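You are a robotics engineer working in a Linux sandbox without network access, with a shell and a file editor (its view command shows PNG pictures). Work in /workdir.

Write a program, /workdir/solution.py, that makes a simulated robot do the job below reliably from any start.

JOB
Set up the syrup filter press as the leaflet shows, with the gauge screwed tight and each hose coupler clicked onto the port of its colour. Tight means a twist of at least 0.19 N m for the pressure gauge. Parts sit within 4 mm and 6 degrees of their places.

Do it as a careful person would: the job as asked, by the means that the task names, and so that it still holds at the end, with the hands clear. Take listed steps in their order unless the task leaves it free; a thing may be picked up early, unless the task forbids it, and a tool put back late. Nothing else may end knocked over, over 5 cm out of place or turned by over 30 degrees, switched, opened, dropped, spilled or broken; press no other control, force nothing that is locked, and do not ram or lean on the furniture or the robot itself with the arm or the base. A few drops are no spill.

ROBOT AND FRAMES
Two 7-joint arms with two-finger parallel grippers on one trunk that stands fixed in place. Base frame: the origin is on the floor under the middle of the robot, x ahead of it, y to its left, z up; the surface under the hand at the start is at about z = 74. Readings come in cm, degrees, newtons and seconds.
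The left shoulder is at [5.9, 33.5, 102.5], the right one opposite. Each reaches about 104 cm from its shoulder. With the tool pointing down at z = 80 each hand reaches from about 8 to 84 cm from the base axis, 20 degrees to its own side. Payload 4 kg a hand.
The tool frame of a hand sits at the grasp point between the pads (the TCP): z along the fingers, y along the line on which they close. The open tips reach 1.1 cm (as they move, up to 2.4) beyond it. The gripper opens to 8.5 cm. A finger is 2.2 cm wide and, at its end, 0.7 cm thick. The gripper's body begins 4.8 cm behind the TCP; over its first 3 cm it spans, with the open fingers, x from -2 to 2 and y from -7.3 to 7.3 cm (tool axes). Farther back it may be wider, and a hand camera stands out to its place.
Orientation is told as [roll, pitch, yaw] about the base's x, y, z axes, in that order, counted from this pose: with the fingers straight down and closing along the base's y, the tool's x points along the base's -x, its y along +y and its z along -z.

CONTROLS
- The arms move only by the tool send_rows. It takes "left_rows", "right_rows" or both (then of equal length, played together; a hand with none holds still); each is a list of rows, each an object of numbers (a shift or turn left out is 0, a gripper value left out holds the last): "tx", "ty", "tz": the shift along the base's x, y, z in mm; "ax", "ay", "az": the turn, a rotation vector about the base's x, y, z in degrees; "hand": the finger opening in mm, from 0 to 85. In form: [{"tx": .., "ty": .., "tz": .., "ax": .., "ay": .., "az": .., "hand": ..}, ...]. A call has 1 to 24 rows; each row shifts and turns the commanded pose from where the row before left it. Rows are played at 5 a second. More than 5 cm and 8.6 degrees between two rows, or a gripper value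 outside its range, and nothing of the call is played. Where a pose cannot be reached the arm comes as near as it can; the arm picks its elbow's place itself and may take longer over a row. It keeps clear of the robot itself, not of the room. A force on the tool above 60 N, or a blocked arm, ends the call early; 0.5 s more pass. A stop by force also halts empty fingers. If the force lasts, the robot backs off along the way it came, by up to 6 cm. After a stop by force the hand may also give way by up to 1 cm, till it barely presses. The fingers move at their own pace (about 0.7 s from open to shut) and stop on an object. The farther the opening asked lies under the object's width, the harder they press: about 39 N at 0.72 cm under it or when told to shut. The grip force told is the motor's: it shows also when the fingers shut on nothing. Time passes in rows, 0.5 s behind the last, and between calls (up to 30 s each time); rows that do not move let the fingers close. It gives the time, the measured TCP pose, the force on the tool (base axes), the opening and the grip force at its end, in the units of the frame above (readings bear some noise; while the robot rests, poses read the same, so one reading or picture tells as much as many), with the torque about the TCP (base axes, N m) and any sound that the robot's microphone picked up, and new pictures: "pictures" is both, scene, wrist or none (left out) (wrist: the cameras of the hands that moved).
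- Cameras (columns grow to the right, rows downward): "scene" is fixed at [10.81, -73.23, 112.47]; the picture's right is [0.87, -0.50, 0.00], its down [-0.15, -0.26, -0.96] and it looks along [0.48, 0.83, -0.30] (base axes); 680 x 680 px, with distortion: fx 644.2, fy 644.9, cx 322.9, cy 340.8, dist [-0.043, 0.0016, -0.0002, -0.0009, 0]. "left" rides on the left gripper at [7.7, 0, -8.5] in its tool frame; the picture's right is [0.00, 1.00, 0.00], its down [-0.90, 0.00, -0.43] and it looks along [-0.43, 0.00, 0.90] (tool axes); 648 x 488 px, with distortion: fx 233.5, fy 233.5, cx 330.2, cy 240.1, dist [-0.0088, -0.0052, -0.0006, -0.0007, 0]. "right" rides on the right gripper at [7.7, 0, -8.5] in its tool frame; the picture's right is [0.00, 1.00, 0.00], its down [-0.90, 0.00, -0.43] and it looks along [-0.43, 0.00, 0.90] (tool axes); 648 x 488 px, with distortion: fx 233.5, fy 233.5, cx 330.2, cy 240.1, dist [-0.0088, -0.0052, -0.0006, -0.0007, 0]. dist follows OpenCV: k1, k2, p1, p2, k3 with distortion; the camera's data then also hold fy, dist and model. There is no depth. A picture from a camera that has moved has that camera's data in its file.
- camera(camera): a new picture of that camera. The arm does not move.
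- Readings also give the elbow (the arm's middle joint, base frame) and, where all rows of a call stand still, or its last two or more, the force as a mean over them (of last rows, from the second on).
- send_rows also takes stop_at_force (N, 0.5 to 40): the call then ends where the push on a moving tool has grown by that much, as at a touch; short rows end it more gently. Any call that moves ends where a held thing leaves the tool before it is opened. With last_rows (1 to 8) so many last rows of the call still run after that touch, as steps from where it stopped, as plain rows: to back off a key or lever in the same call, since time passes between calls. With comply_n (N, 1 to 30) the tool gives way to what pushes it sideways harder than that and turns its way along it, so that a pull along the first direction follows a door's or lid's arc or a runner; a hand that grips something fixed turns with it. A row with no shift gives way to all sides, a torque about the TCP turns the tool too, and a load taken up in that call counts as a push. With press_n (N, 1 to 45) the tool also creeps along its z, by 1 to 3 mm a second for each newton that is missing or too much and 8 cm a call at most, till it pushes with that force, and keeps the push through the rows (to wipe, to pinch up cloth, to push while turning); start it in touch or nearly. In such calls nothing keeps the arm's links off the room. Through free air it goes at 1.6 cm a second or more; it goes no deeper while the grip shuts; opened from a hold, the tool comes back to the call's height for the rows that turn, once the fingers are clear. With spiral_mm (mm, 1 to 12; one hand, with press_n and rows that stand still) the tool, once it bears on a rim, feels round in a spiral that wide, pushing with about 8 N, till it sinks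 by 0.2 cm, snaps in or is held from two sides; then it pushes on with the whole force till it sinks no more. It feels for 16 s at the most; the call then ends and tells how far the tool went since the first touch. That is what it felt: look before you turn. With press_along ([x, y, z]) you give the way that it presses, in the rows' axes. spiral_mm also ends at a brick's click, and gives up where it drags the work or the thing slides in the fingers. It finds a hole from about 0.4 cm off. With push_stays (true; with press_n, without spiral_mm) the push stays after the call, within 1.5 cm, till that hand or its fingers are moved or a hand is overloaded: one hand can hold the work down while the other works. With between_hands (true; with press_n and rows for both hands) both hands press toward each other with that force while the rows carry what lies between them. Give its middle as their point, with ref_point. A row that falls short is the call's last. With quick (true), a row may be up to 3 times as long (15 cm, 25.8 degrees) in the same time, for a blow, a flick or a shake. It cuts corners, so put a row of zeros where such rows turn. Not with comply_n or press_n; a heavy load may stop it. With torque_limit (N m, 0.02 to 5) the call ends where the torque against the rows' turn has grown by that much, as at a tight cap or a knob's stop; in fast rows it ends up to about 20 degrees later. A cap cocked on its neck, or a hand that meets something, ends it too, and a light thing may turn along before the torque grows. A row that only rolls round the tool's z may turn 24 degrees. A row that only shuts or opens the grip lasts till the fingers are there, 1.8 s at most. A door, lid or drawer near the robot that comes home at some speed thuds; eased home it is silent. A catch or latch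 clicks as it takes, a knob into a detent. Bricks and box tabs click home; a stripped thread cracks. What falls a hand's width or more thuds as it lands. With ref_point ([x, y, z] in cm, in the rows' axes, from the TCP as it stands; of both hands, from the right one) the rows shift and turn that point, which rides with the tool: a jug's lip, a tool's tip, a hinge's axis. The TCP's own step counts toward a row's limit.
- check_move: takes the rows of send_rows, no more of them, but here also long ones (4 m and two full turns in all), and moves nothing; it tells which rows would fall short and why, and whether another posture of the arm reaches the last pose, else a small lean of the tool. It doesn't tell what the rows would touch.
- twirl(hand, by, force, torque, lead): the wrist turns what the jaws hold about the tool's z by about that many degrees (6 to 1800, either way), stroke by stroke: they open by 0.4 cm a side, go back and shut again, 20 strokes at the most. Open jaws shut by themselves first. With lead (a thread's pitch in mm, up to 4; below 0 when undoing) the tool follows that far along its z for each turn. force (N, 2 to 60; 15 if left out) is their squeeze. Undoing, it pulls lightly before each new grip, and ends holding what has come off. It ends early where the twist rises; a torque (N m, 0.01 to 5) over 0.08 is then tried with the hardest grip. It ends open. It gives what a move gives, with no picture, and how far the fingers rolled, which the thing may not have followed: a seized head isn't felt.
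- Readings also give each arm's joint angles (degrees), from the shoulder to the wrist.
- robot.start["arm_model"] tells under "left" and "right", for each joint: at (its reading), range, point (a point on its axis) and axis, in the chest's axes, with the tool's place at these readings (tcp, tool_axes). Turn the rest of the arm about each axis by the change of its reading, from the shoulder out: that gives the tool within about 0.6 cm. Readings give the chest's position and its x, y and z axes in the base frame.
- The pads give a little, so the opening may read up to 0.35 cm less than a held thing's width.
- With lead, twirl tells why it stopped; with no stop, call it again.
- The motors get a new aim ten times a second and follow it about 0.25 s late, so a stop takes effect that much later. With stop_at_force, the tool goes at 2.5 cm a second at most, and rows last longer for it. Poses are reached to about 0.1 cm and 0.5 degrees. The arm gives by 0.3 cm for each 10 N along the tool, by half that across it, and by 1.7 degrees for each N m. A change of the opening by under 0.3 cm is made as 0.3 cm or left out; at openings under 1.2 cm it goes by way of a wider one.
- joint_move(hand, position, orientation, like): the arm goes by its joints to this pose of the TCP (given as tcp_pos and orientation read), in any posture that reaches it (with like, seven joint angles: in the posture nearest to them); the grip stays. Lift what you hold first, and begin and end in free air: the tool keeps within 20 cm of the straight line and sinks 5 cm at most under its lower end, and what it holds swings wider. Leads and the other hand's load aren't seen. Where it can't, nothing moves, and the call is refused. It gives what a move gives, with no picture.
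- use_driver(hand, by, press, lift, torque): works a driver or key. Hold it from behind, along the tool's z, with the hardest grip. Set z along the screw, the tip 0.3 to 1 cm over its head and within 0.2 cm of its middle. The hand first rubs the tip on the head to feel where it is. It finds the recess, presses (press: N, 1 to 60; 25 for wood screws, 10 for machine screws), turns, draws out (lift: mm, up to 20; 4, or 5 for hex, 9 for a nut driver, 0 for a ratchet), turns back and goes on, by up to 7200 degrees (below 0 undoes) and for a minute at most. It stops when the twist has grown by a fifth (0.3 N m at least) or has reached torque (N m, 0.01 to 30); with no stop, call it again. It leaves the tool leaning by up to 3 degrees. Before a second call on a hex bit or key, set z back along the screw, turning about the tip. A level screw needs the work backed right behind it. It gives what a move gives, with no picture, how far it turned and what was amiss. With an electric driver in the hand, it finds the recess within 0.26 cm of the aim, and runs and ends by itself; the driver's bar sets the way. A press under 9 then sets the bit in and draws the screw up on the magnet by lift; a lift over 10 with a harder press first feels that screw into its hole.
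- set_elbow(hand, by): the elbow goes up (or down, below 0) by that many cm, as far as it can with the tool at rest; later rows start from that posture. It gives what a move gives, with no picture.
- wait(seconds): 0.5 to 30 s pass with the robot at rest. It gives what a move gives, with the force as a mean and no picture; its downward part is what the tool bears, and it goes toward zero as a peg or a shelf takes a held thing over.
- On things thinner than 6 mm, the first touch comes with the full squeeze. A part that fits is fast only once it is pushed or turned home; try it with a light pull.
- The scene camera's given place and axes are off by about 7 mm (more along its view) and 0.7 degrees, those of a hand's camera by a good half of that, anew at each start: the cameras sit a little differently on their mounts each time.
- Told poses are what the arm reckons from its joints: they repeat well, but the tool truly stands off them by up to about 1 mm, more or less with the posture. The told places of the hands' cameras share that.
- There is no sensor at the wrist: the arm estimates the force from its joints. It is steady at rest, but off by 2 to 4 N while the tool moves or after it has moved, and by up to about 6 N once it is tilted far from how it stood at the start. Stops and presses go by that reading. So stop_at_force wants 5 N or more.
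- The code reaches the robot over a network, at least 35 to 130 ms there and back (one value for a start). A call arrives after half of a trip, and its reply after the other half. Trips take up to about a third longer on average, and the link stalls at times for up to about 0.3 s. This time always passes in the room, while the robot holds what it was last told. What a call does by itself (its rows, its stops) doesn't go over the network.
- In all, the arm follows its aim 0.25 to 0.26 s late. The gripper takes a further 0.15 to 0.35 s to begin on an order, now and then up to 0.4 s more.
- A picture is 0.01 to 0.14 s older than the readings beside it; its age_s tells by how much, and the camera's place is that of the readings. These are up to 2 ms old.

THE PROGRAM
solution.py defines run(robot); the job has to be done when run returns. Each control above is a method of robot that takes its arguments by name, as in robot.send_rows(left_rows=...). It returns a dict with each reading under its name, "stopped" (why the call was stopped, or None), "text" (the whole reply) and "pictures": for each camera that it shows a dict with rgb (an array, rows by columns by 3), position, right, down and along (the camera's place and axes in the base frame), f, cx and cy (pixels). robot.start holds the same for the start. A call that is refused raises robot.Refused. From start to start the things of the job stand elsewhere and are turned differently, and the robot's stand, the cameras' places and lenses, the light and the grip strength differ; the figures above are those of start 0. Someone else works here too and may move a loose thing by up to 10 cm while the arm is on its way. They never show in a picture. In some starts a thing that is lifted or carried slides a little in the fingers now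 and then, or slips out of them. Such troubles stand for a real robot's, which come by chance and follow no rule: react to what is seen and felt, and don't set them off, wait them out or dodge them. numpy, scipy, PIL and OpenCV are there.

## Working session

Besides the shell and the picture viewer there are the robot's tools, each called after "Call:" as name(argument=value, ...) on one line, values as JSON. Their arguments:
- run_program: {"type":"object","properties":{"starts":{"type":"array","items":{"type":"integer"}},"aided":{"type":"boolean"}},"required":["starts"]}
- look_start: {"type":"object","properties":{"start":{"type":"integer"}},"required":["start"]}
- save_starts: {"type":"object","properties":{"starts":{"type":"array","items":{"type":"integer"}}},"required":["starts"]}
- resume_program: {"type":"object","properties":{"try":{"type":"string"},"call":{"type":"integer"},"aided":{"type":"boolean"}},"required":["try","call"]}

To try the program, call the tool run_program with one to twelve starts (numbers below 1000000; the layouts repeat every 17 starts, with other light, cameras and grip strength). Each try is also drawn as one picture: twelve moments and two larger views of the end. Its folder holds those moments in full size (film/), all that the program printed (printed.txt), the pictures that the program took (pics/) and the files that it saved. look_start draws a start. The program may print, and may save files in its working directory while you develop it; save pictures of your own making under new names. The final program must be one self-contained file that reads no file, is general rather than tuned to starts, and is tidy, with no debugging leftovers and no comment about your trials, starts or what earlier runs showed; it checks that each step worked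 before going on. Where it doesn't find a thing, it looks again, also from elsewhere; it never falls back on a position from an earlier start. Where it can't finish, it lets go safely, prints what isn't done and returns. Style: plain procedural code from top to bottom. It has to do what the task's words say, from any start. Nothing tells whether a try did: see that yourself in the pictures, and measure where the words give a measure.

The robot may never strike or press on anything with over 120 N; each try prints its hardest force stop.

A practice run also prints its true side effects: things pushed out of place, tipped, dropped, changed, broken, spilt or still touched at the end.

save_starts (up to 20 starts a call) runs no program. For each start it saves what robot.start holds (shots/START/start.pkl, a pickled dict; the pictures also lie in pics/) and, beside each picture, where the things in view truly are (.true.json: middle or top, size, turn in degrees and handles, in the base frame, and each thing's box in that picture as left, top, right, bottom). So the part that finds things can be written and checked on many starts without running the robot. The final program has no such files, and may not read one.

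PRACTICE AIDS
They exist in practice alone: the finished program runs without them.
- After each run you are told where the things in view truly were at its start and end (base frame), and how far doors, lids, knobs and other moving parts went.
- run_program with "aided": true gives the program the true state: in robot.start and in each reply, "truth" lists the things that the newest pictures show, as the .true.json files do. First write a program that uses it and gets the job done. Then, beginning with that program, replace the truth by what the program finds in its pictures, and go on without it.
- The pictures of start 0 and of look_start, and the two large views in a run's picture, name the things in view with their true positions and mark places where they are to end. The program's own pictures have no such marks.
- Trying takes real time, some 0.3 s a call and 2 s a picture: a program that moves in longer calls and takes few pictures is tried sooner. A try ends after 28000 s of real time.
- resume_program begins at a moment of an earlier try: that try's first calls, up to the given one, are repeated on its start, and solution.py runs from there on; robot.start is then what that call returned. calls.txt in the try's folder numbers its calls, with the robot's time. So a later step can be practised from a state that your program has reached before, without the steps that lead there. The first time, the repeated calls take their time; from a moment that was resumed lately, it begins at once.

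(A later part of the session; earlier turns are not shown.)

```bash
cd /workdir && ls && wc -l src/*.py && cat build.sh && cat src/a_base.py
```

```text
__pycache__
build.sh
cmp34
devlib.py
devtail.py
dist.py
edit.py
geo.py
m1.py
m2.py
m3.py
meas.py
mkdrops.py
mkstate.py
off.py
pics
pr
py
runs
seg
sheet.py
shots
slides.py
solution.py
src
start0
t_detect.py
t_held.py
t_locate.py
t_map.py
t_nook.py
t_pick.py
t_plan.py
t_small.py
tmp
truthlib.py
  287 src/a_base.py
  350 src/b_vision.py
  167 src/b_wsearch.py
  286 src/c_arm.py
  245 src/d_plan.py
  209 src/e_steps.py
  465 src/f_steps.py
   17 src/y_dev.py
 2026 total
#!/bin/bash
cd /workdir; cat src/*.py $@ devtail.py > solution.py; python -m py_compile solution.py
"""Sets up the syrup filter press: plates, wedge, hose couplers, pressure gauge.

Things are found by fitting their outlines to the pictures of the hand cameras.
Grips and ways are chosen by testing reach and clearance against those shapes.
Lengths are in cm, angles in degrees; a pose is a 4 x 4 matrix in the base frame.
"""
from functools import lru_cache
from heapq import heapify, heappop, heappush
from itertools import islice, product
from types import SimpleNamespace as Record

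import cv2
import numpy as np
from numpy.linalg import inv, norm
from scipy import ndimage
from scipy.spatial import ConvexHull
from scipy.spatial.transform import Rotation

S = Record()  # all that is known during one run; filled in by begin()

HANDS = ("left", "right")
SIDE = {"left": 1, "right": -1}
OTHER = {"left": "right", "right": "left"}
UP = np.array([0.0, 0.0, 1.0])
FINGERS_DOWN = np.diag([-1.0, 1.0, -1.0, 1.0])
TABLE_HEIGHT = 74.0


# ---------------------------------------------------------------- poses

def frame(at=(0, 0, 0), yaw=0.0, pitch=0.0, roll=0.0):
    pose = np.eye(4)
    pose[:3, :3] = Rotation.from_euler("xyz", [roll, pitch, yaw], degrees=True).as_matrix()
    pose[:3, 3] = at
    return pose


def apply(pose, points):
    return np.asarray(points, float) @ pose[:3, :3].T + pose[:3, 3]


def shifted(pose, by):
    pose = pose.copy()
    pose[..., :3, 3] += by
    return pose


def turned(pose, vector, pivot):
    turn = np.eye(4)
    turn[:3, :3] = Rotation.from_rotvec(vector, degrees=True).as_matrix()
    turn[:3, 3] = pivot - turn[:3, :3] @ pivot
    return turn @ pose


def backed(tool, by):
    return shifted(tool, -by * tool[..., :3, 2])


def difference(start, end):
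    """The shift and the rotation vector that lead from one pose to another."""
    turn = Rotation.from_matrix(end[:3, :3] @ start[:3, :3].T).as_rotvec(degrees=True)
    return end[:3, 3] - start[:3, 3], turn


def heading(vector):
    return np.degrees(np.arctan2(vector[1], vector[0]))


def lean(pose):
    return np.degrees(np.arccos(np.clip(pose[2, 2], -1, 1)))


def wrap(angle):
    return (angle + 180) % 360 - 180


def unit(vectors):
    return vectors / (norm(vectors, axis=-1, keepdims=True) + 1e-9)


def span(reach, step):
    count = int(round(reach / step))
    return np.arange(-count, count + 1) * step


# ---------------------------------------------------------------- shapes
# The stand's x runs from its head block to its tail wall; a plate's x goes through
# its thickness. Each origin lies in the middle of the underside, with z up.

STACK = ("frame", "waffle", "frame", "waffle", "frame", "waffle", "frame", "end plate", "wedge")
THICK = {"frame": 2.0, "waffle": 1.2, "end plate": 1.6, "wedge": 2.4}
TALL = {"frame": 11.6, "waffle": 13.0, "end plate": 13.0, "wedge": 14.4}
COLOUR = {"frame": "blue", "waffle": "white", "end plate": "dark", "wedge": "yellow",
          "red coupler": "red", "green coupler": "green", "gauge": "white"}
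COUPLERS = ("red coupler", "green coupler")
FITTINGS = (*COUPLERS, "gauge")
RACKS = {"frame rack": ("end plate", "frame", "frame", "frame", "frame"),
         "waffle rack": ("waffle", "waffle", "waffle", "wedge")}
TAB_WIDTH, EAR_LOW, EAR_TOP, SLOT_FLOOR = 3.0, 8.1, 9.4, 0.8
HEAD_FACE, TAIL_FACE, RAIL_TOP = -5.73, 10.25, 10.1
PLATE_SEAT = RAIL_TOP - EAR_LOW
PORT_X, PORT_Y, PORT_SEAT, PORT_TOP = -10.35, 5.2, 11.4, 12.6
PIPE_SEAT, PIPE_TOP = 26.2, 27.0
COUPLER_RADIUS, COUPLER_LENGTH, BARB_WIDTH, GAUGE_WIDTH = 1.14, 4.6, 1.15, 4.15
GAUGE_TIPPED = 55.0  # its lean when it lies on its rim and its foot
LEAFLET_ON_PLINTH = frame((0, 0, 8.55), pitch=29.8)
UNSEEN, SMOOTH, SHARP = range(3)  # which edges of a solid show: none, its silhouette, or all


def box(x, y, z, drawn=SHARP):
    """A solid: middle, half sizes, whether it is round, which of its edges show."""
    limits = np.array([v if np.ndim(v) else (-v, v) for v in (x, y, z)], float)
    return np.r_[limits.mean(1), abs(limits[:, 1] - limits[:, 0]) / 2, 0, drawn]


def drum(x, y, radius, z, drawn=SHARP):
    return np.array([x, y, np.mean(z), radius, radius, (z[1] - z[0]) / 2, 1, drawn])


def ring(x, y, z, radius):
    angles = np.radians(np.arange(0, 360, 45))
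    return [(x + radius * np.cos(a), y + radius * np.sin(a), z) for a in angles]


def slots(rack):
    return [np.array([5.0 * i - 2.5 * (len(RACKS[rack]) - 1), 0, SLOT_FLOOR])
            for i in range(len(RACKS[rack]))]


def holder_solids(rack):
    half = 2.5 * len(RACKS[rack]) + 0.4
    cuts = [slot[0] + side * (THICK[kind] / 2 + 0.15)
            for slot, kind in zip(slots(rack), RACKS[rack]) for side in (-1, 1)]
    walls = np.reshape([-half, *cuts, half], (-1, 2))
    return [box(half, 6, (0, SLOT_FLOOR))] + [box(wall, 6, (SLOT_FLOOR, 5)) for wall in walls]


@lru_cache(None)
def solids(kind):
    if kind in THICK:
        half = THICK[kind] / 2
        rows = [box(half, 7.2, (EAR_LOW, EAR_TOP)), box(half, TAB_WIDTH / 2, (EAR_TOP, TALL[kind]))]
        if kind == "frame":
            rows += [box(half, 5.45, z) for z in ((0.3, 1.3), (6.9, EAR_LOW))]
            rows += [box(half, (4.2 * side, 5.45 * side), (1.3, 6.9)) for side in (-1, 1)]
        elif kind == "wedge":
            rows += [box(half, 5.45, (4.5, EAR_LOW)), box(half, 5.45, (3.0, 4.5), UNSEEN)]
        else:
            rows += [box(half, 5.45, (0.3, EAR_LOW))]
        rows += [box(0.5, 5.0, (0, 3.0 if kind == "wedge" else 0.3), UNSEEN)]
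    elif kind in COUPLERS:
        rows = [drum(0, 0, 1.14, (0, 2.38), SMOOTH), drum(0, 0, 0.8, (2.38, 2.78), SMOOTH),
                drum(0, 0, 0.55, (2.78, 4.6))]
    elif kind == "gauge":
        rows = [drum(0, 0, 1.1, (0, 1.2), SMOOTH), drum(0, 0, 2.1, (1.2, 2.9)), drum(0, 0, 1.95, (2.9, 3.07))]
    elif kind == "stand":
        rows = [box(12.85, 8, (0, 1.4)), box((-12.22, -5.83), 6.9, (1.4, 11.2)),
                box((10.3, 12.1), 6.9, (1.4, 10.8)), drum(PORT_X, 0, 0.71, (11.2, PIPE_SEAT)),
                drum(PORT_X, 0, 0.45, (PIPE_SEAT, PIPE_TOP))]
        for side in (-1, 1):
            rows += [box((-5.83, 10.3), (5.66 * side, 6.52 * side), (8.9, RAIL_TOP)),
                     drum(PORT_X, PORT_Y * side, 1.49, (11.2, PORT_SEAT)),
                     drum(PORT_X, PORT_Y * side, 0.52, (PORT_SEAT, PORT_TOP))]
    elif kind in RACKS:
        rows = holder_solids(kind)
        for slot, plate in zip(slots(kind), RACKS[kind]):
            rows += list(solids(plate) + np.r_[slot, np.zeros(5)])
    elif kind == "leaflet":
        rows = [box((0, 0.1), 21, (0, 30.0))]
    elif kind == "plinth":
        rows = [box((-0.7, 19.7), 24.9, (0, 8.0)), box((8, 19), 21, (8.0, 20), UNSEEN)]
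    else:
        rows = holder_solids(kind.replace("holder", "rack"))
    return np.array(rows)


@lru_cache(None)
def marks(kind):
    """Points on a thing's surface, by the colour they should show."""
    if kind in THICK:
        half = THICK[kind] / 2
        points = [(0, y, EAR_TOP) for y in (-6.5, -4.5, -2.5, 2.5, 4.5, 6.5)] + [(0, 0, TALL[kind])]
        points += [(x, y, z) for x in (-half, half)
                   for y, z in ((0, 10.5), (-6, 8.8), (6, 8.8), (-4.9, 6), (4.9, 6))]
        found = {COLOUR[kind]: points}
    elif kind in COUPLERS:
        found = {COLOUR[kind]: [p for z in (0.4, 1.2, 2.0) for p in ring(0, 0, z, 1.14)]}
    elif kind == "gauge":
        found = {"white": ring(0, 0, 3.07, 0.6) + ring(0, 0, 3.07, 1.4)}
    elif kind == "stand":
        found = {"red": ring(PORT_X, -PORT_Y, PORT_SEAT, 1.0),
                 "green": ring(PORT_X, PORT_Y, PORT_SEAT, 1.0)}
    elif kind == "leaflet":
        found = {"white": [(0, y, z) for y in (-20, -10, 0, 10, 20) for z in (1, 8, 15, 22, 29)]}
    else:
        found = {}
        for slot, plate in zip(slots(kind), RACKS[kind]) if kind in RACKS else ():
            found.setdefault(COLOUR[plate], []).extend(marks(plate)[COLOUR[plate]][:7] + slot)
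    return {colour: np.array(points, float) for colour, points in found.items()}


def tip_reach(opening):
    """How far the finger tips stand beyond the TCP."""
    return np.sqrt(5.7 ** 2 - (opening / 2 - 0.6) ** 2) - 3.3


def finger_solids(opening):
    gap, tip = opening / 2, tip_reach(opening)
    halves = [(1.1, (gap, gap + 0.72), (tip - 3.75, tip)), (0.8, (gap + 0.72, gap + 1.45), (tip - 4.4, tip - 0.6))]
    return np.array([box(x, side * np.array(y), z) for x, y, z in halves for side in (-1, 1)])


def link_solids(opening):
    """The bars that carry the fingers, each as a chain of small blocks."""
    gap, tip = opening / 2, tip_reach(opening)
    swing = np.arcsin((0.6 - gap) / 5.7) + 0.58
    knuckle = (3.06 + 3.17 * np.cos(swing), 3.17 * np.sin(swing) - 8.35)
    inner, outer = (gap + 0.75, tip - 4.45), (gap + 2.55, tip - 5.1)
    bars = [(1.85, inner, (1.32, -7.75), 7), (1.35, outer, knuckle, 7), (1.35, knuckle, (3.06, -8.35), 4),
            (0.8, inner, outer, 3)]
    return np.array([box(x, (side * y - 0.55, side * y + 0.55), (z - 0.55, z + 0.55))
                     for x, one, two, count in bars for y, z in np.linspace(one, two, count) for side in (-1, 1)])


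def palm_solids():
    """The gripper's body with the camera and its bracket."""
    return np.array([box(2.0, 3.7, (-10, -7.6)), box(2.0, 2.0, (-7.6, -5.0)), drum(0, 0, 3.8, (-22, -10)),
                     box((-5.4, -3), 1.75, (-12, -8.2)), box((3.5, 7.5), 4.7, (-16.4, -14)),
                     box((3.7, 7), 0.6, (-12.5, -10)), box((6.5, 9.8), 1.3, (-11.4, -8.2))])


def thing(kind, pose):
    """source is where it last rested, seen whether its pose is confirmed, fast whether it clicked or is threaded."""
    return Record(kind=kind, pose=pose, solids=solids(kind), source=pose,
                  seen=False, fell=False, fast=False, tight=False)


def gather(things):
    """All solids of some things, each with its own axes and middle in the base frame."""
    rows = np.vstack([t.solids for t in things])
    return Record(axes=np.array([t.pose[:3, :3] for t in things for _ in t.solids]),
                  middle=np.vstack([apply(t.pose, t.solids[:, :3]) for t in things]),
                  half=rows[:, 3:6], round=rows[:, 6] > 0)


def distance(world, points, within=8.0):
    """From each point to the nearest solid (below zero inside), told up to a limit."""
    nearest = np.full(len(points), float(within))
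    extent = np.einsum("mij,mj->mi", abs(world.axes), world.half) + within
    close = ((world.middle + extent > points.min(0)) & (world.middle - extent < points.max(0))).all(1)
    for axes, middle, half, is_round in zip(world.axes[close], world.middle[close], world.half[close],
                                            world.round[close]):
        offset = points - middle
        near = np.flatnonzero(np.einsum("ij,ij->i", offset, offset) < (norm(half) + within) ** 2)
        if len(near):
            local = axes.T @ offset[near].T
            if is_round:
                out = np.array([np.hypot(local[0], local[1]) - half[0], abs(local[2]) - half[2]])
            else:
                out = abs(local) - half[:, None]
            gap = np.sqrt((np.maximum(out, 0) ** 2).sum(0)) + np.minimum(out.max(0), 0)
            nearest[near] = np.minimum(nearest[near], gap)
    return nearest


def first_hit(world, eye, points):
    """Where the ray from the eye through each point first meets a solid; 1 is at the point."""
    scale = world.axes / np.maximum(world.half - 0.03, 0.01)[:, None, :]
    start = np.einsum("mi,mij->jm", eye - world.middle, scale)[..., None]
    ray = scale.transpose(2, 0, 1) @ (points - eye).T + 1e-9
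    one, two = (-1 - start) / ray, (1 - start) / ray
    enter, leave = np.minimum(one, two), np.maximum(one, two)
    if world.round.any():
        s, r = start[:2, world.round], ray[:2, world.round]
        a, b = (r * r).sum(0), (r * s).sum(0)
        root = np.sqrt(np.maximum(b * b - a * ((s * s).sum(0) - 1), 0))
        enter[:2, world.round], leave[:2, world.round] = (-b - root) / a, (-b + root) / a
    enter, leave = enter.max(0), leave.min(0)
    return np.where((enter < leave) & (leave > 0), enter, np.inf).min(0)


def hidden(world, eye, points):
    return first_hit(world, eye, points) < 1


def others(*left_out):
    return [t for t in S.things if not any(t is one for one in left_out)]
```

```bash
cd /workdir && cat src/b_vision.py
```

```text
# ---------------------------------------------------------------- seeing

def make_view(hand, reply):
    picture = reply["pictures"][hand]
    lens = np.array([[picture["f"], 0, picture["cx"]],
                     [0, picture.get("fy", picture["f"]), picture["cy"]], [0, 0, 1]], float)
    rgb = np.asarray(picture["rgb"], np.float32)
    grid = cv2.initUndistortRectifyMap(lens, np.array(picture.get("dist", np.zeros(5)), float),
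                                       None, lens, rgb.shape[1::-1], cv2.CV_32FC1)
    rgb = cv2.remap(rgb, *grid, cv2.INTER_CUBIC, borderMode=cv2.BORDER_REPLICATE)
    pose = frame(picture["position"])
    axes = np.column_stack([picture[axis] for axis in ("right", "down", "along")])
    pose[:3, :3] = Rotation.from_matrix(axes).as_matrix()
    opening = reply[hand + "_grip_width"]
    gripper = np.vstack([finger_solids(opening), link_solids(opening), palm_solids()[:2]])
    gripper[:, 3:6] += 0.15
    return Record(hand=hand, told=pose, lens=lens, maps={},
                  rgb=np.clip(cv2.GaussianBlur(rgb, (0, 0), 0.6), 0, 255),
                  gripper=Record(pose=tool_pose(hand, reply), solids=gripper))


def camera_pose(view):
    return view.told @ S.mount[view.hand]


def projection(view):
    return view.lens @ inv(camera_pose(view))[:3]


def ramp(value, low, high):
    return np.clip((value - low) / (high - low), 0, 1)


def colour_map(view, colour, slack=0):
    """How much each pixel, or one within the slack, looks like a colour."""
    if (colour, slack) not in view.maps:
        hue, vivid, light = cv2.split(cv2.cvtColor(view.rgb / 255, cv2.COLOR_RGB2HSV))
        tint = vivid * light / (light + 0.35)
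        if colour == "white":
            match = ramp(vivid, 0.36, 0.22) * ramp(light, 0.35, 0.55)
        elif colour == "dark":
            match = ramp(tint, 0.26, 0.18) * ramp(light, 0.85, 0.6) * (1 - colour_map(view, "blue"))
        elif colour == "steel":
            match = ramp(tint, 0.25, 0.13)
        else:
            middle, width, least = {"red": (0, 15, 0.3), "green": (125, 50, 0.14), "blue": (215, 25, 0.2),
                                    "yellow": (50, 12, 0.5), "brass": (48, 13, 0.45)}[colour]
            match = (ramp(abs(wrap(hue - middle)), width + 3, width - 3)
                     * ramp(vivid, least * 0.7, least * 1.2) * ramp(light, 0.06, 0.14))
        view.maps[colour, slack] = cv2.dilate(match, np.ones((2 * slack + 1,) * 2, np.uint8))
    return view.maps[colour, slack]


def edge_map(view, blur):
    """The edge direction at each pixel, as a complex number of twice its angle."""
    if blur not in view.maps:
        across, down = (cv2.Sobel(view.rgb, -1, *order, scale=1 / 8) for order in ((1, 0), (0, 1)))
        xx, yy, xy = (cv2.GaussianBlur(term.sum(2), (0, 0), 0.6)
                      for term in (across * across, down * down, across * down))
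        power = xx + yy
        power = np.maximum(power, 0.5 * cv2.dilate(power, np.ones((3, 3), np.uint8))) + 60
        real, imaginary = (cv2.GaussianBlur(term / power, (0, 0), blur) for term in (xx - yy, 2 * xy))
        view.maps[blur] = real + 1j * imaginary
    return view.maps[blur]


@lru_cache(None)
def box_edges(kind, step):
    """Points and directions along the edges of a shape's boxes."""
    whole, axes, edges = gather([thing(kind, np.eye(4))]), np.eye(3), [np.zeros((0, 6))]
    for middle, half, (is_round, drawn) in (np.split(row, [3, 6]) for row in solids(kind)):
        for axis, one, two in product(range(3), (-1, 1), (-1, 1)) if drawn and not is_round else ():
            first, second = one * axes[axis - 1], two * axes[axis - 2]
            along = np.linspace(-1, 1, int(2 * half[axis] / step) + 3)[1:-1, None]
            line = middle + half * (first + second + along * axes[axis])
            filled = [distance(whole, line + 0.03 * nudge) < 0
                      for nudge in (first - second, second - first, first + second)]
            line = line[~(filled[0] | filled[1]) | filled[2]]
            edges.append(np.c_[line, np.tile(axes[axis], (len(line), 1))])
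    return np.vstack(edges)


def drum_edges(solid, eye, step):
    """Points and directions along the rims of a drum, and along its flanks as an eye sees them."""
    middle, half, edges = solid[:3], solid[3:6], []
    angles = np.linspace(0, 2 * np.pi, max(12, int(8 * half[0] / step)), endpoint=False)
    out, eye = np.c_[np.cos(angles), np.sin(angles), 0 * angles], eye - middle
    for end in (-1, 1):
        shown = (solid[7] == SHARP) | ((out @ eye > half[0]) != (end * eye[2] > half[2]))
        edges.append(np.c_[middle + half * (out + end * UP), -out[:, 1], out[:, 0], 0 * angles][shown])
    along = np.linspace(-1, 1, int(3 * half[2] / step) + 3)[1:-1, None]
    for side in (-1, 1) if norm(eye[:2]) > half[0] and half[2] > 0.25 else ():
        angle = np.radians(heading(eye)) + side * np.arccos(half[0] / norm(eye[:2]))
        flank = middle + half * ([np.cos(angle), np.sin(angle), 0] + along * UP)
        edges.append(np.c_[flank, np.tile(UP, (len(flank), 1))])
    return np.vstack(edges)


def outline(item, eye, step):
    """Edge points and directions of a thing, in the base frame."""
    eye = apply(inv(item.pose), eye)
    edges = np.vstack([box_edges(item.kind, step), *[drum_edges(row, eye, step) for row in item.solids if row[6] * row[7]]])
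    return apply(item.pose, edges[:, :3]), edges[:, 3:] @ item.pose[:3, :3].T


def pixels(matrix, points):
    rays = points @ matrix[:, :3].T + matrix[:, 3]
    return rays[:, :2] / np.maximum(rays[:, 2:], 0.01)


def in_sight(view, points, world):
    at = pixels(projection(view), points)
    seen = ((at > 6) & (at < np.array(view.rgb.shape[1::-1]) - 7)).all(1)
    seen[seen] = ~hidden(world, camera_pose(view)[:3, 3], points[seen])
    return seen


def seen_edges(view, item, world, step):
    """The visible edge points of a thing, their pixels and their normals in the picture."""
    points, directions = outline(item, camera_pose(view)[:3, 3], step)
    seen = in_sight(view, points, world)
    points, matrix = points[seen], projection(view)
    at = pixels(matrix, points)
    along = unit(pixels(matrix, points + 0.01 * directions[seen]) - at)
    return points, at, along[:, ::-1] * [-1, 1]


def sample_step(item):
    return 0.25 if item.kind in FITTINGS else 0.4 if item.kind in THICK else 0.7


def look_up(image, matrix, points, shifts):
    """Values of an image under points, for each shift of them."""
    rays = (points @ matrix[:, :3].T + matrix[:, 3]).T.astype(np.float32)
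    rays = rays[:, None, :] + (matrix[:, :3] @ shifts.T).astype(np.float32)[:, :, None]
    column, row = (rays[:2] / np.maximum(rays[2], 0.1) + 0.5).astype(np.int32)
    return image[row.clip(0, image.shape[0] - 1), column.clip(0, image.shape[1] - 1)]


def agreement(found, normals):
    return (found @ (normals[:, 0] - 1j * normals[:, 1]) ** 2).real


NO_SHIFT = np.zeros((1, 3))


def edge_votes(item, views, shifts=NO_SHIFT, blur=0.5):
    """How many points of a thing's outline lie on like edges, for each shift, and how many are in sight."""
    votes, count = np.zeros(len(shifts)), 0
    for view in views:
        world = gather(others(item) + [item, view.gripper])
        points, _, normals = seen_edges(view, item, world, sample_step(item) * (2 if blur > 1 else 1))
        votes += agreement(look_up(edge_map(view, blur), projection(view), points, shifts), normals)
        count += len(points)
    return votes, count


def evidence(item, views, shifts=NO_SHIFT, blur=0.5):
    """Compares poses of one thing: each edge found counts for a pose, each one missing against it."""
    votes, count = edge_votes(item, views, shifts, blur)
    return votes - 0.1 * count


def edge_share(item, views, shifts=NO_SHIFT, blur=0.5):
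    votes, count = edge_votes(item, views, shifts, blur)
    return np.maximum(votes, 0) / (count + 8)


def colour_share(item, views, shifts=NO_SHIFT, blur=0.5):
    share = np.ones(len(shifts))
    worlds = [gather(others(item) + [item, view.gripper]) for view in views]
    for colour, spots in marks(item.kind).items():
        spots, total, count = apply(item.pose, spots), 0.25, 0.5
        for view, world in zip(views, worlds):
            seen = spots[in_sight(view, spots, world)]
            total += look_up(colour_map(view, colour, int(blur)), projection(view), seen, shifts).sum(1)
            count += len(seen)
        share *= ramp(total / count, 0, 0.7) ** (1 / len(marks(item.kind)))
    return share


def spill(item, views, shifts=NO_SHIFT):
    """The share of a coupler's near surroundings that show its colour; none where its pose is right."""
    if item.kind not in COUPLERS:
        return np.zeros(len(shifts))
    halo = apply(item.pose, skin([drum(0, 0, 1.45, (-0.3, 2.7)), drum(0, 0, 0.8, (2.7, 3.1))], 0.6))
    total, count = 0, 1
    for view in views:
        eye = camera_pose(view)[:3, 3]
        body = gather([Record(pose=item.pose, solids=item.solids[:2] + [0, 0, 0, 0.15, 0.15, 0.15, 0, 0])])
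        beside = halo[~hidden(body, eye, 2 * halo - eye)]
        total += look_up(colour_map(view, COLOUR[item.kind]), projection(view), beside, shifts).sum(1)
        count += len(beside)
    return total / count


def likeness(item, views, shifts=NO_SHIFT, blur=0.5):
    """How strongly the edges and colours in the views speak for a thing's pose, for each shift."""
    return (np.maximum(evidence(item, views, shifts, blur), 0) * colour_share(item, views, shifts, blur)
            * (1 - spill(item, views, shifts)) ** 4)


def likeness_if_free(item, views, shifts=NO_SHIFT, blur=0.5):
    """The likeness, or none where the thing would lie inside of another one."""
    core = apply(item.pose, item.solids[:, :3]) + shifts[:, None]
    room = distance(gather(others(item)), core.reshape(-1, 3), 2.0).reshape(len(shifts), -1)
    return likeness(item, views, shifts, blur) * (room > 0.4 * item.solids[:, 3:6].min(1)).all(1)


def best_pose(item, views, poses, shifts, blur, measure=likeness):
    """Puts a thing at the best of some poses and shifts."""
    best = (-np.inf, item.pose)
    for item.pose in poses:
        score = measure(item, views, shifts, blur)
        if score.max() > best[0]:
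            best = (score.max(), shifted(item.pose, shifts[score.argmax()]))
    item.pose = best[1]


def level_shifts(reach, step):
    return np.array(list(product(span(reach, step), span(reach, step), [0.0])))


def find_edges(view, at, normals, reach):
    """How far along each normal the picture has an edge, and how clear it is."""
    if reach > 4:
        jumps = level_shifts(reach, 1)[:, :2]
        edges = edge_map(view, 1.0)
        column, row = (at + jumps[:, None]).round().astype(int).transpose(2, 0, 1)
        found = edges[row.clip(0, edges.shape[0] - 1), column.clip(0, edges.shape[1] - 1)]
        jump = jumps[agreement(found, normals).argmax()]
        offset, weight = find_edges(view, at + jump, normals, 3)
        return offset + normals @ jump, weight
    steps = span(reach + 1, 0.5)
    profile = 0
    for aside in (-1, 0, 1):
        line = (at + aside * normals[:, ::-1] * [-1, 1])[:, None] + steps[:, None] * normals[:, None]
        profile = profile + cv2.remap(view.rgb, line.astype(np.float32), None, cv2.INTER_CUBIC,
                                      borderMode=cv2.BORDER_REPLICATE) / 3
    slope = norm(profile[:, 2:] - profile[:, :-2], axis=2)
    before, middle, after = slope[:, :-2], slope[:, 1:-1], slope[:, 2:]
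    merit = (middle > before) * (middle >= after) * np.sqrt(middle) * np.exp(-(steps[2:-2] / reach) ** 2)
    best = np.arange(len(at)), merit.argmax(1)
    a, b, c = before[best], middle[best], after[best]
    offset = steps[2:-2][best[1]] + np.clip(0.25 * (a - c) / (a - 2 * b + c - 1e-6), -0.5, 0.5)
    return offset, ramp(b, 5, 30) * (merit[best] > 0)


def refine(items, views, spread, reaches=(4, 3, 2, 1.5), axes=None, calibrate=()):
    """Fits poses, and the mounts of some hands' cameras, to the edges in the views.

    spread tells how far the three shifts and three turns may be off, in the given
    frame or else along the base's axes about the thing's origin.
    """
    firmness = 1 / np.r_[np.tile(np.maximum(spread, 1e-4), len(items)), [0.5] * 6 * len(calibrate)] ** 2
    moved = np.zeros(len(firmness))
    for reach in reaches:
        blocks, errors, weights = [], [], []
        for view, (index, item) in product(views, enumerate(items)):
            world = gather(others(*items) + items + [view.gripper])
            points, at, normals = seen_edges(view, item, world, sample_step(item))
            if len(points) == 0:
                continue
            matrix = projection(view)
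            depth = points @ matrix[2, :3] + matrix[2, 3]
            slope = (normals @ matrix[:2, :3] - np.outer((normals * at).sum(1), matrix[2, :3])) / depth[:, None]
            block = np.zeros((len(points), len(firmness)))
            columns = [(index, frame(item.pose[:3, 3]) if axes is None else axes, 1)]
            if view.hand in calibrate:
                columns.append((len(items) + calibrate.index(view.hand), camera_pose(view), -1))
            for column, base, sign in columns:
                twist = np.radians(np.cross(points - base[:3, 3], slope))
                block[:, 6 * column:6 * column + 6] = sign * np.c_[slope @ base[:3, :3], twist @ base[:3, :3]]
            error, weight = find_edges(view, at, normals, reach)
            blocks.append(block)
            errors.append(error)
            weights.append(weight / 3)
        if not blocks:
            return
        block, error, weight = np.vstack(blocks), np.concatenate(errors), np.concatenate(weights)
        change = np.zeros(len(firmness))
        for _ in range(6):
            trust = weight / (1 + ((error - block @ change) / (0.3 * reach)) ** 2)
            change = np.linalg.solve(block.T @ (block * trust[:, None]) + np.diag(firmness),
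                                     block.T @ (trust * error) - firmness * moved)
        moved += change
        change = change.reshape(-1, 2, 3)
        for item, (shift, turn) in zip(items, change):
            base = frame(item.pose[:3, 3]) if axes is None else axes
            item.pose = shifted(turned(item.pose, base[:3, :3] @ turn, base[:3, 3]), base[:3, :3] @ shift)
        for hand, (shift, turn) in zip(calibrate, change[len(items):]):
            S.mount[hand] = S.mount[hand] @ turned(frame(shift), turn, shift)


def colour_spots(views, colour, height, size, count):
    """Places at a height over the table where the views show a patch of a colour."""
    (x, y), (deep, wide) = (S.stand.pose[:2, 3], (32, 68)) if S.stand else ((58, 0), (42, 110))
    xs, ys = x + span(deep, 0.5), y + span(wide, 0.5)
    grid = np.stack(np.meshgrid(xs, ys, [S.table + height], indexing="ij"), -1).reshape(-1, 3)
    total, looks = np.zeros(len(grid)), np.full(len(grid), 0.5)
    for view in views:
        seen = in_sight(view, grid, gather([view.gripper]))
        match = look_up(colour_map(view, colour, 1), projection(view), grid, np.zeros((1, 3)))[0] * seen
        taken = np.flatnonzero(match > 0.1)
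        seen[taken] = in_sight(view, grid[taken], gather(S.things + [view.gripper]))
        total += match * seen
        looks += seen
    plan = (total / looks).reshape(len(xs), len(ys))
    plan = cv2.GaussianBlur(plan, (0, 0), 0.7 * size) - 0.7 * cv2.GaussianBlur(plan, (0, 0), 2 * size)
    peaks = np.flatnonzero((plan == cv2.dilate(plan, np.ones((7, 7), np.uint8))) & (plan > 0.02))
    return grid[peaks[np.argsort(-plan.ravel()[peaks])[:count]]]


def search(kind, views, seeds, resting, reach, yaws):
    """Yields a shape's best fit about each seed point; resting is its pose with the seed as origin."""
    step, blur, measure = (0.25, 1.0, likeness_if_free) if kind in FITTINGS else (0.5, 2.0, likeness)
    for seed in seeds:
        item = thing(kind, np.eye(4))
        best_pose(item, views, [frame(seed, yaw) @ resting for yaw in yaws], level_shifts(reach, step), blur, measure)
        poses = [turned(item.pose, yaw * UP, seed) for yaw in span(6, 1.5)]
        best_pose(item, views, poses, level_shifts(0.8, 0.2), 1.0, measure)
        refine([item], views, (0.5, 0.5, 0, 0, 0, 5), (3, 2))
        item.likeness = measure(item, views)[0]
        item.score = edge_share(item, views)[0] * colour_share(item, views)[0]
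        yield item


def detect(kind, views):
    """The likeliest place of a thing that rests on the table and is not yet known."""
    around = np.arange(0, 360, 6)
    if kind == "stand":
        reds, greens = (colour_spots(views, colour, PORT_SEAT, 3, 5) for colour in ("red", "green"))
        tries = [([red], frame((-PORT_X, PORT_Y, -PORT_SEAT)), 1.5, heading(green - red) - 90 + span(15, 3))
                 for red, green in product(reds, greens) if abs(norm(green - red) - 2 * PORT_Y) < 2.5]
    elif kind == "frame rack":
        tries = [(colour_spots(views, "blue", 10, 10, 2), frame((-2.5, 0, -10)), 6, around)]
    elif kind == "waffle rack":
        tries = [(colour_spots(views, "yellow", 10, 6, 3), frame((-7.5, 0, -10)), 5, around)]
    elif kind == "leaflet":
        tries = [([S.stand.pose[:3, 3] + [15, 0, 0]], LEAFLET_ON_PLINTH, 12, span(21, 3))]
    elif kind == "gauge":
        tries = [(colour_spots(views, "white", 3.07, 4, 8), frame((0, 0, -3.07)), 1.5, [0])]
    else:
        seeds = colour_spots(views, COLOUR[kind], 1.15, 2.5, 3)
        tries = [(seeds, frame((-1.3, 0, 0), pitch=90), 1.25, around[::2]),
                 (seeds, frame((0, 0, -1.15)), 1.25, [0])]
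    found = [item for one in tries for item in search(kind, views, *one)]
    return max(found, key=lambda item: item.likeness * item.score, default=None)
```

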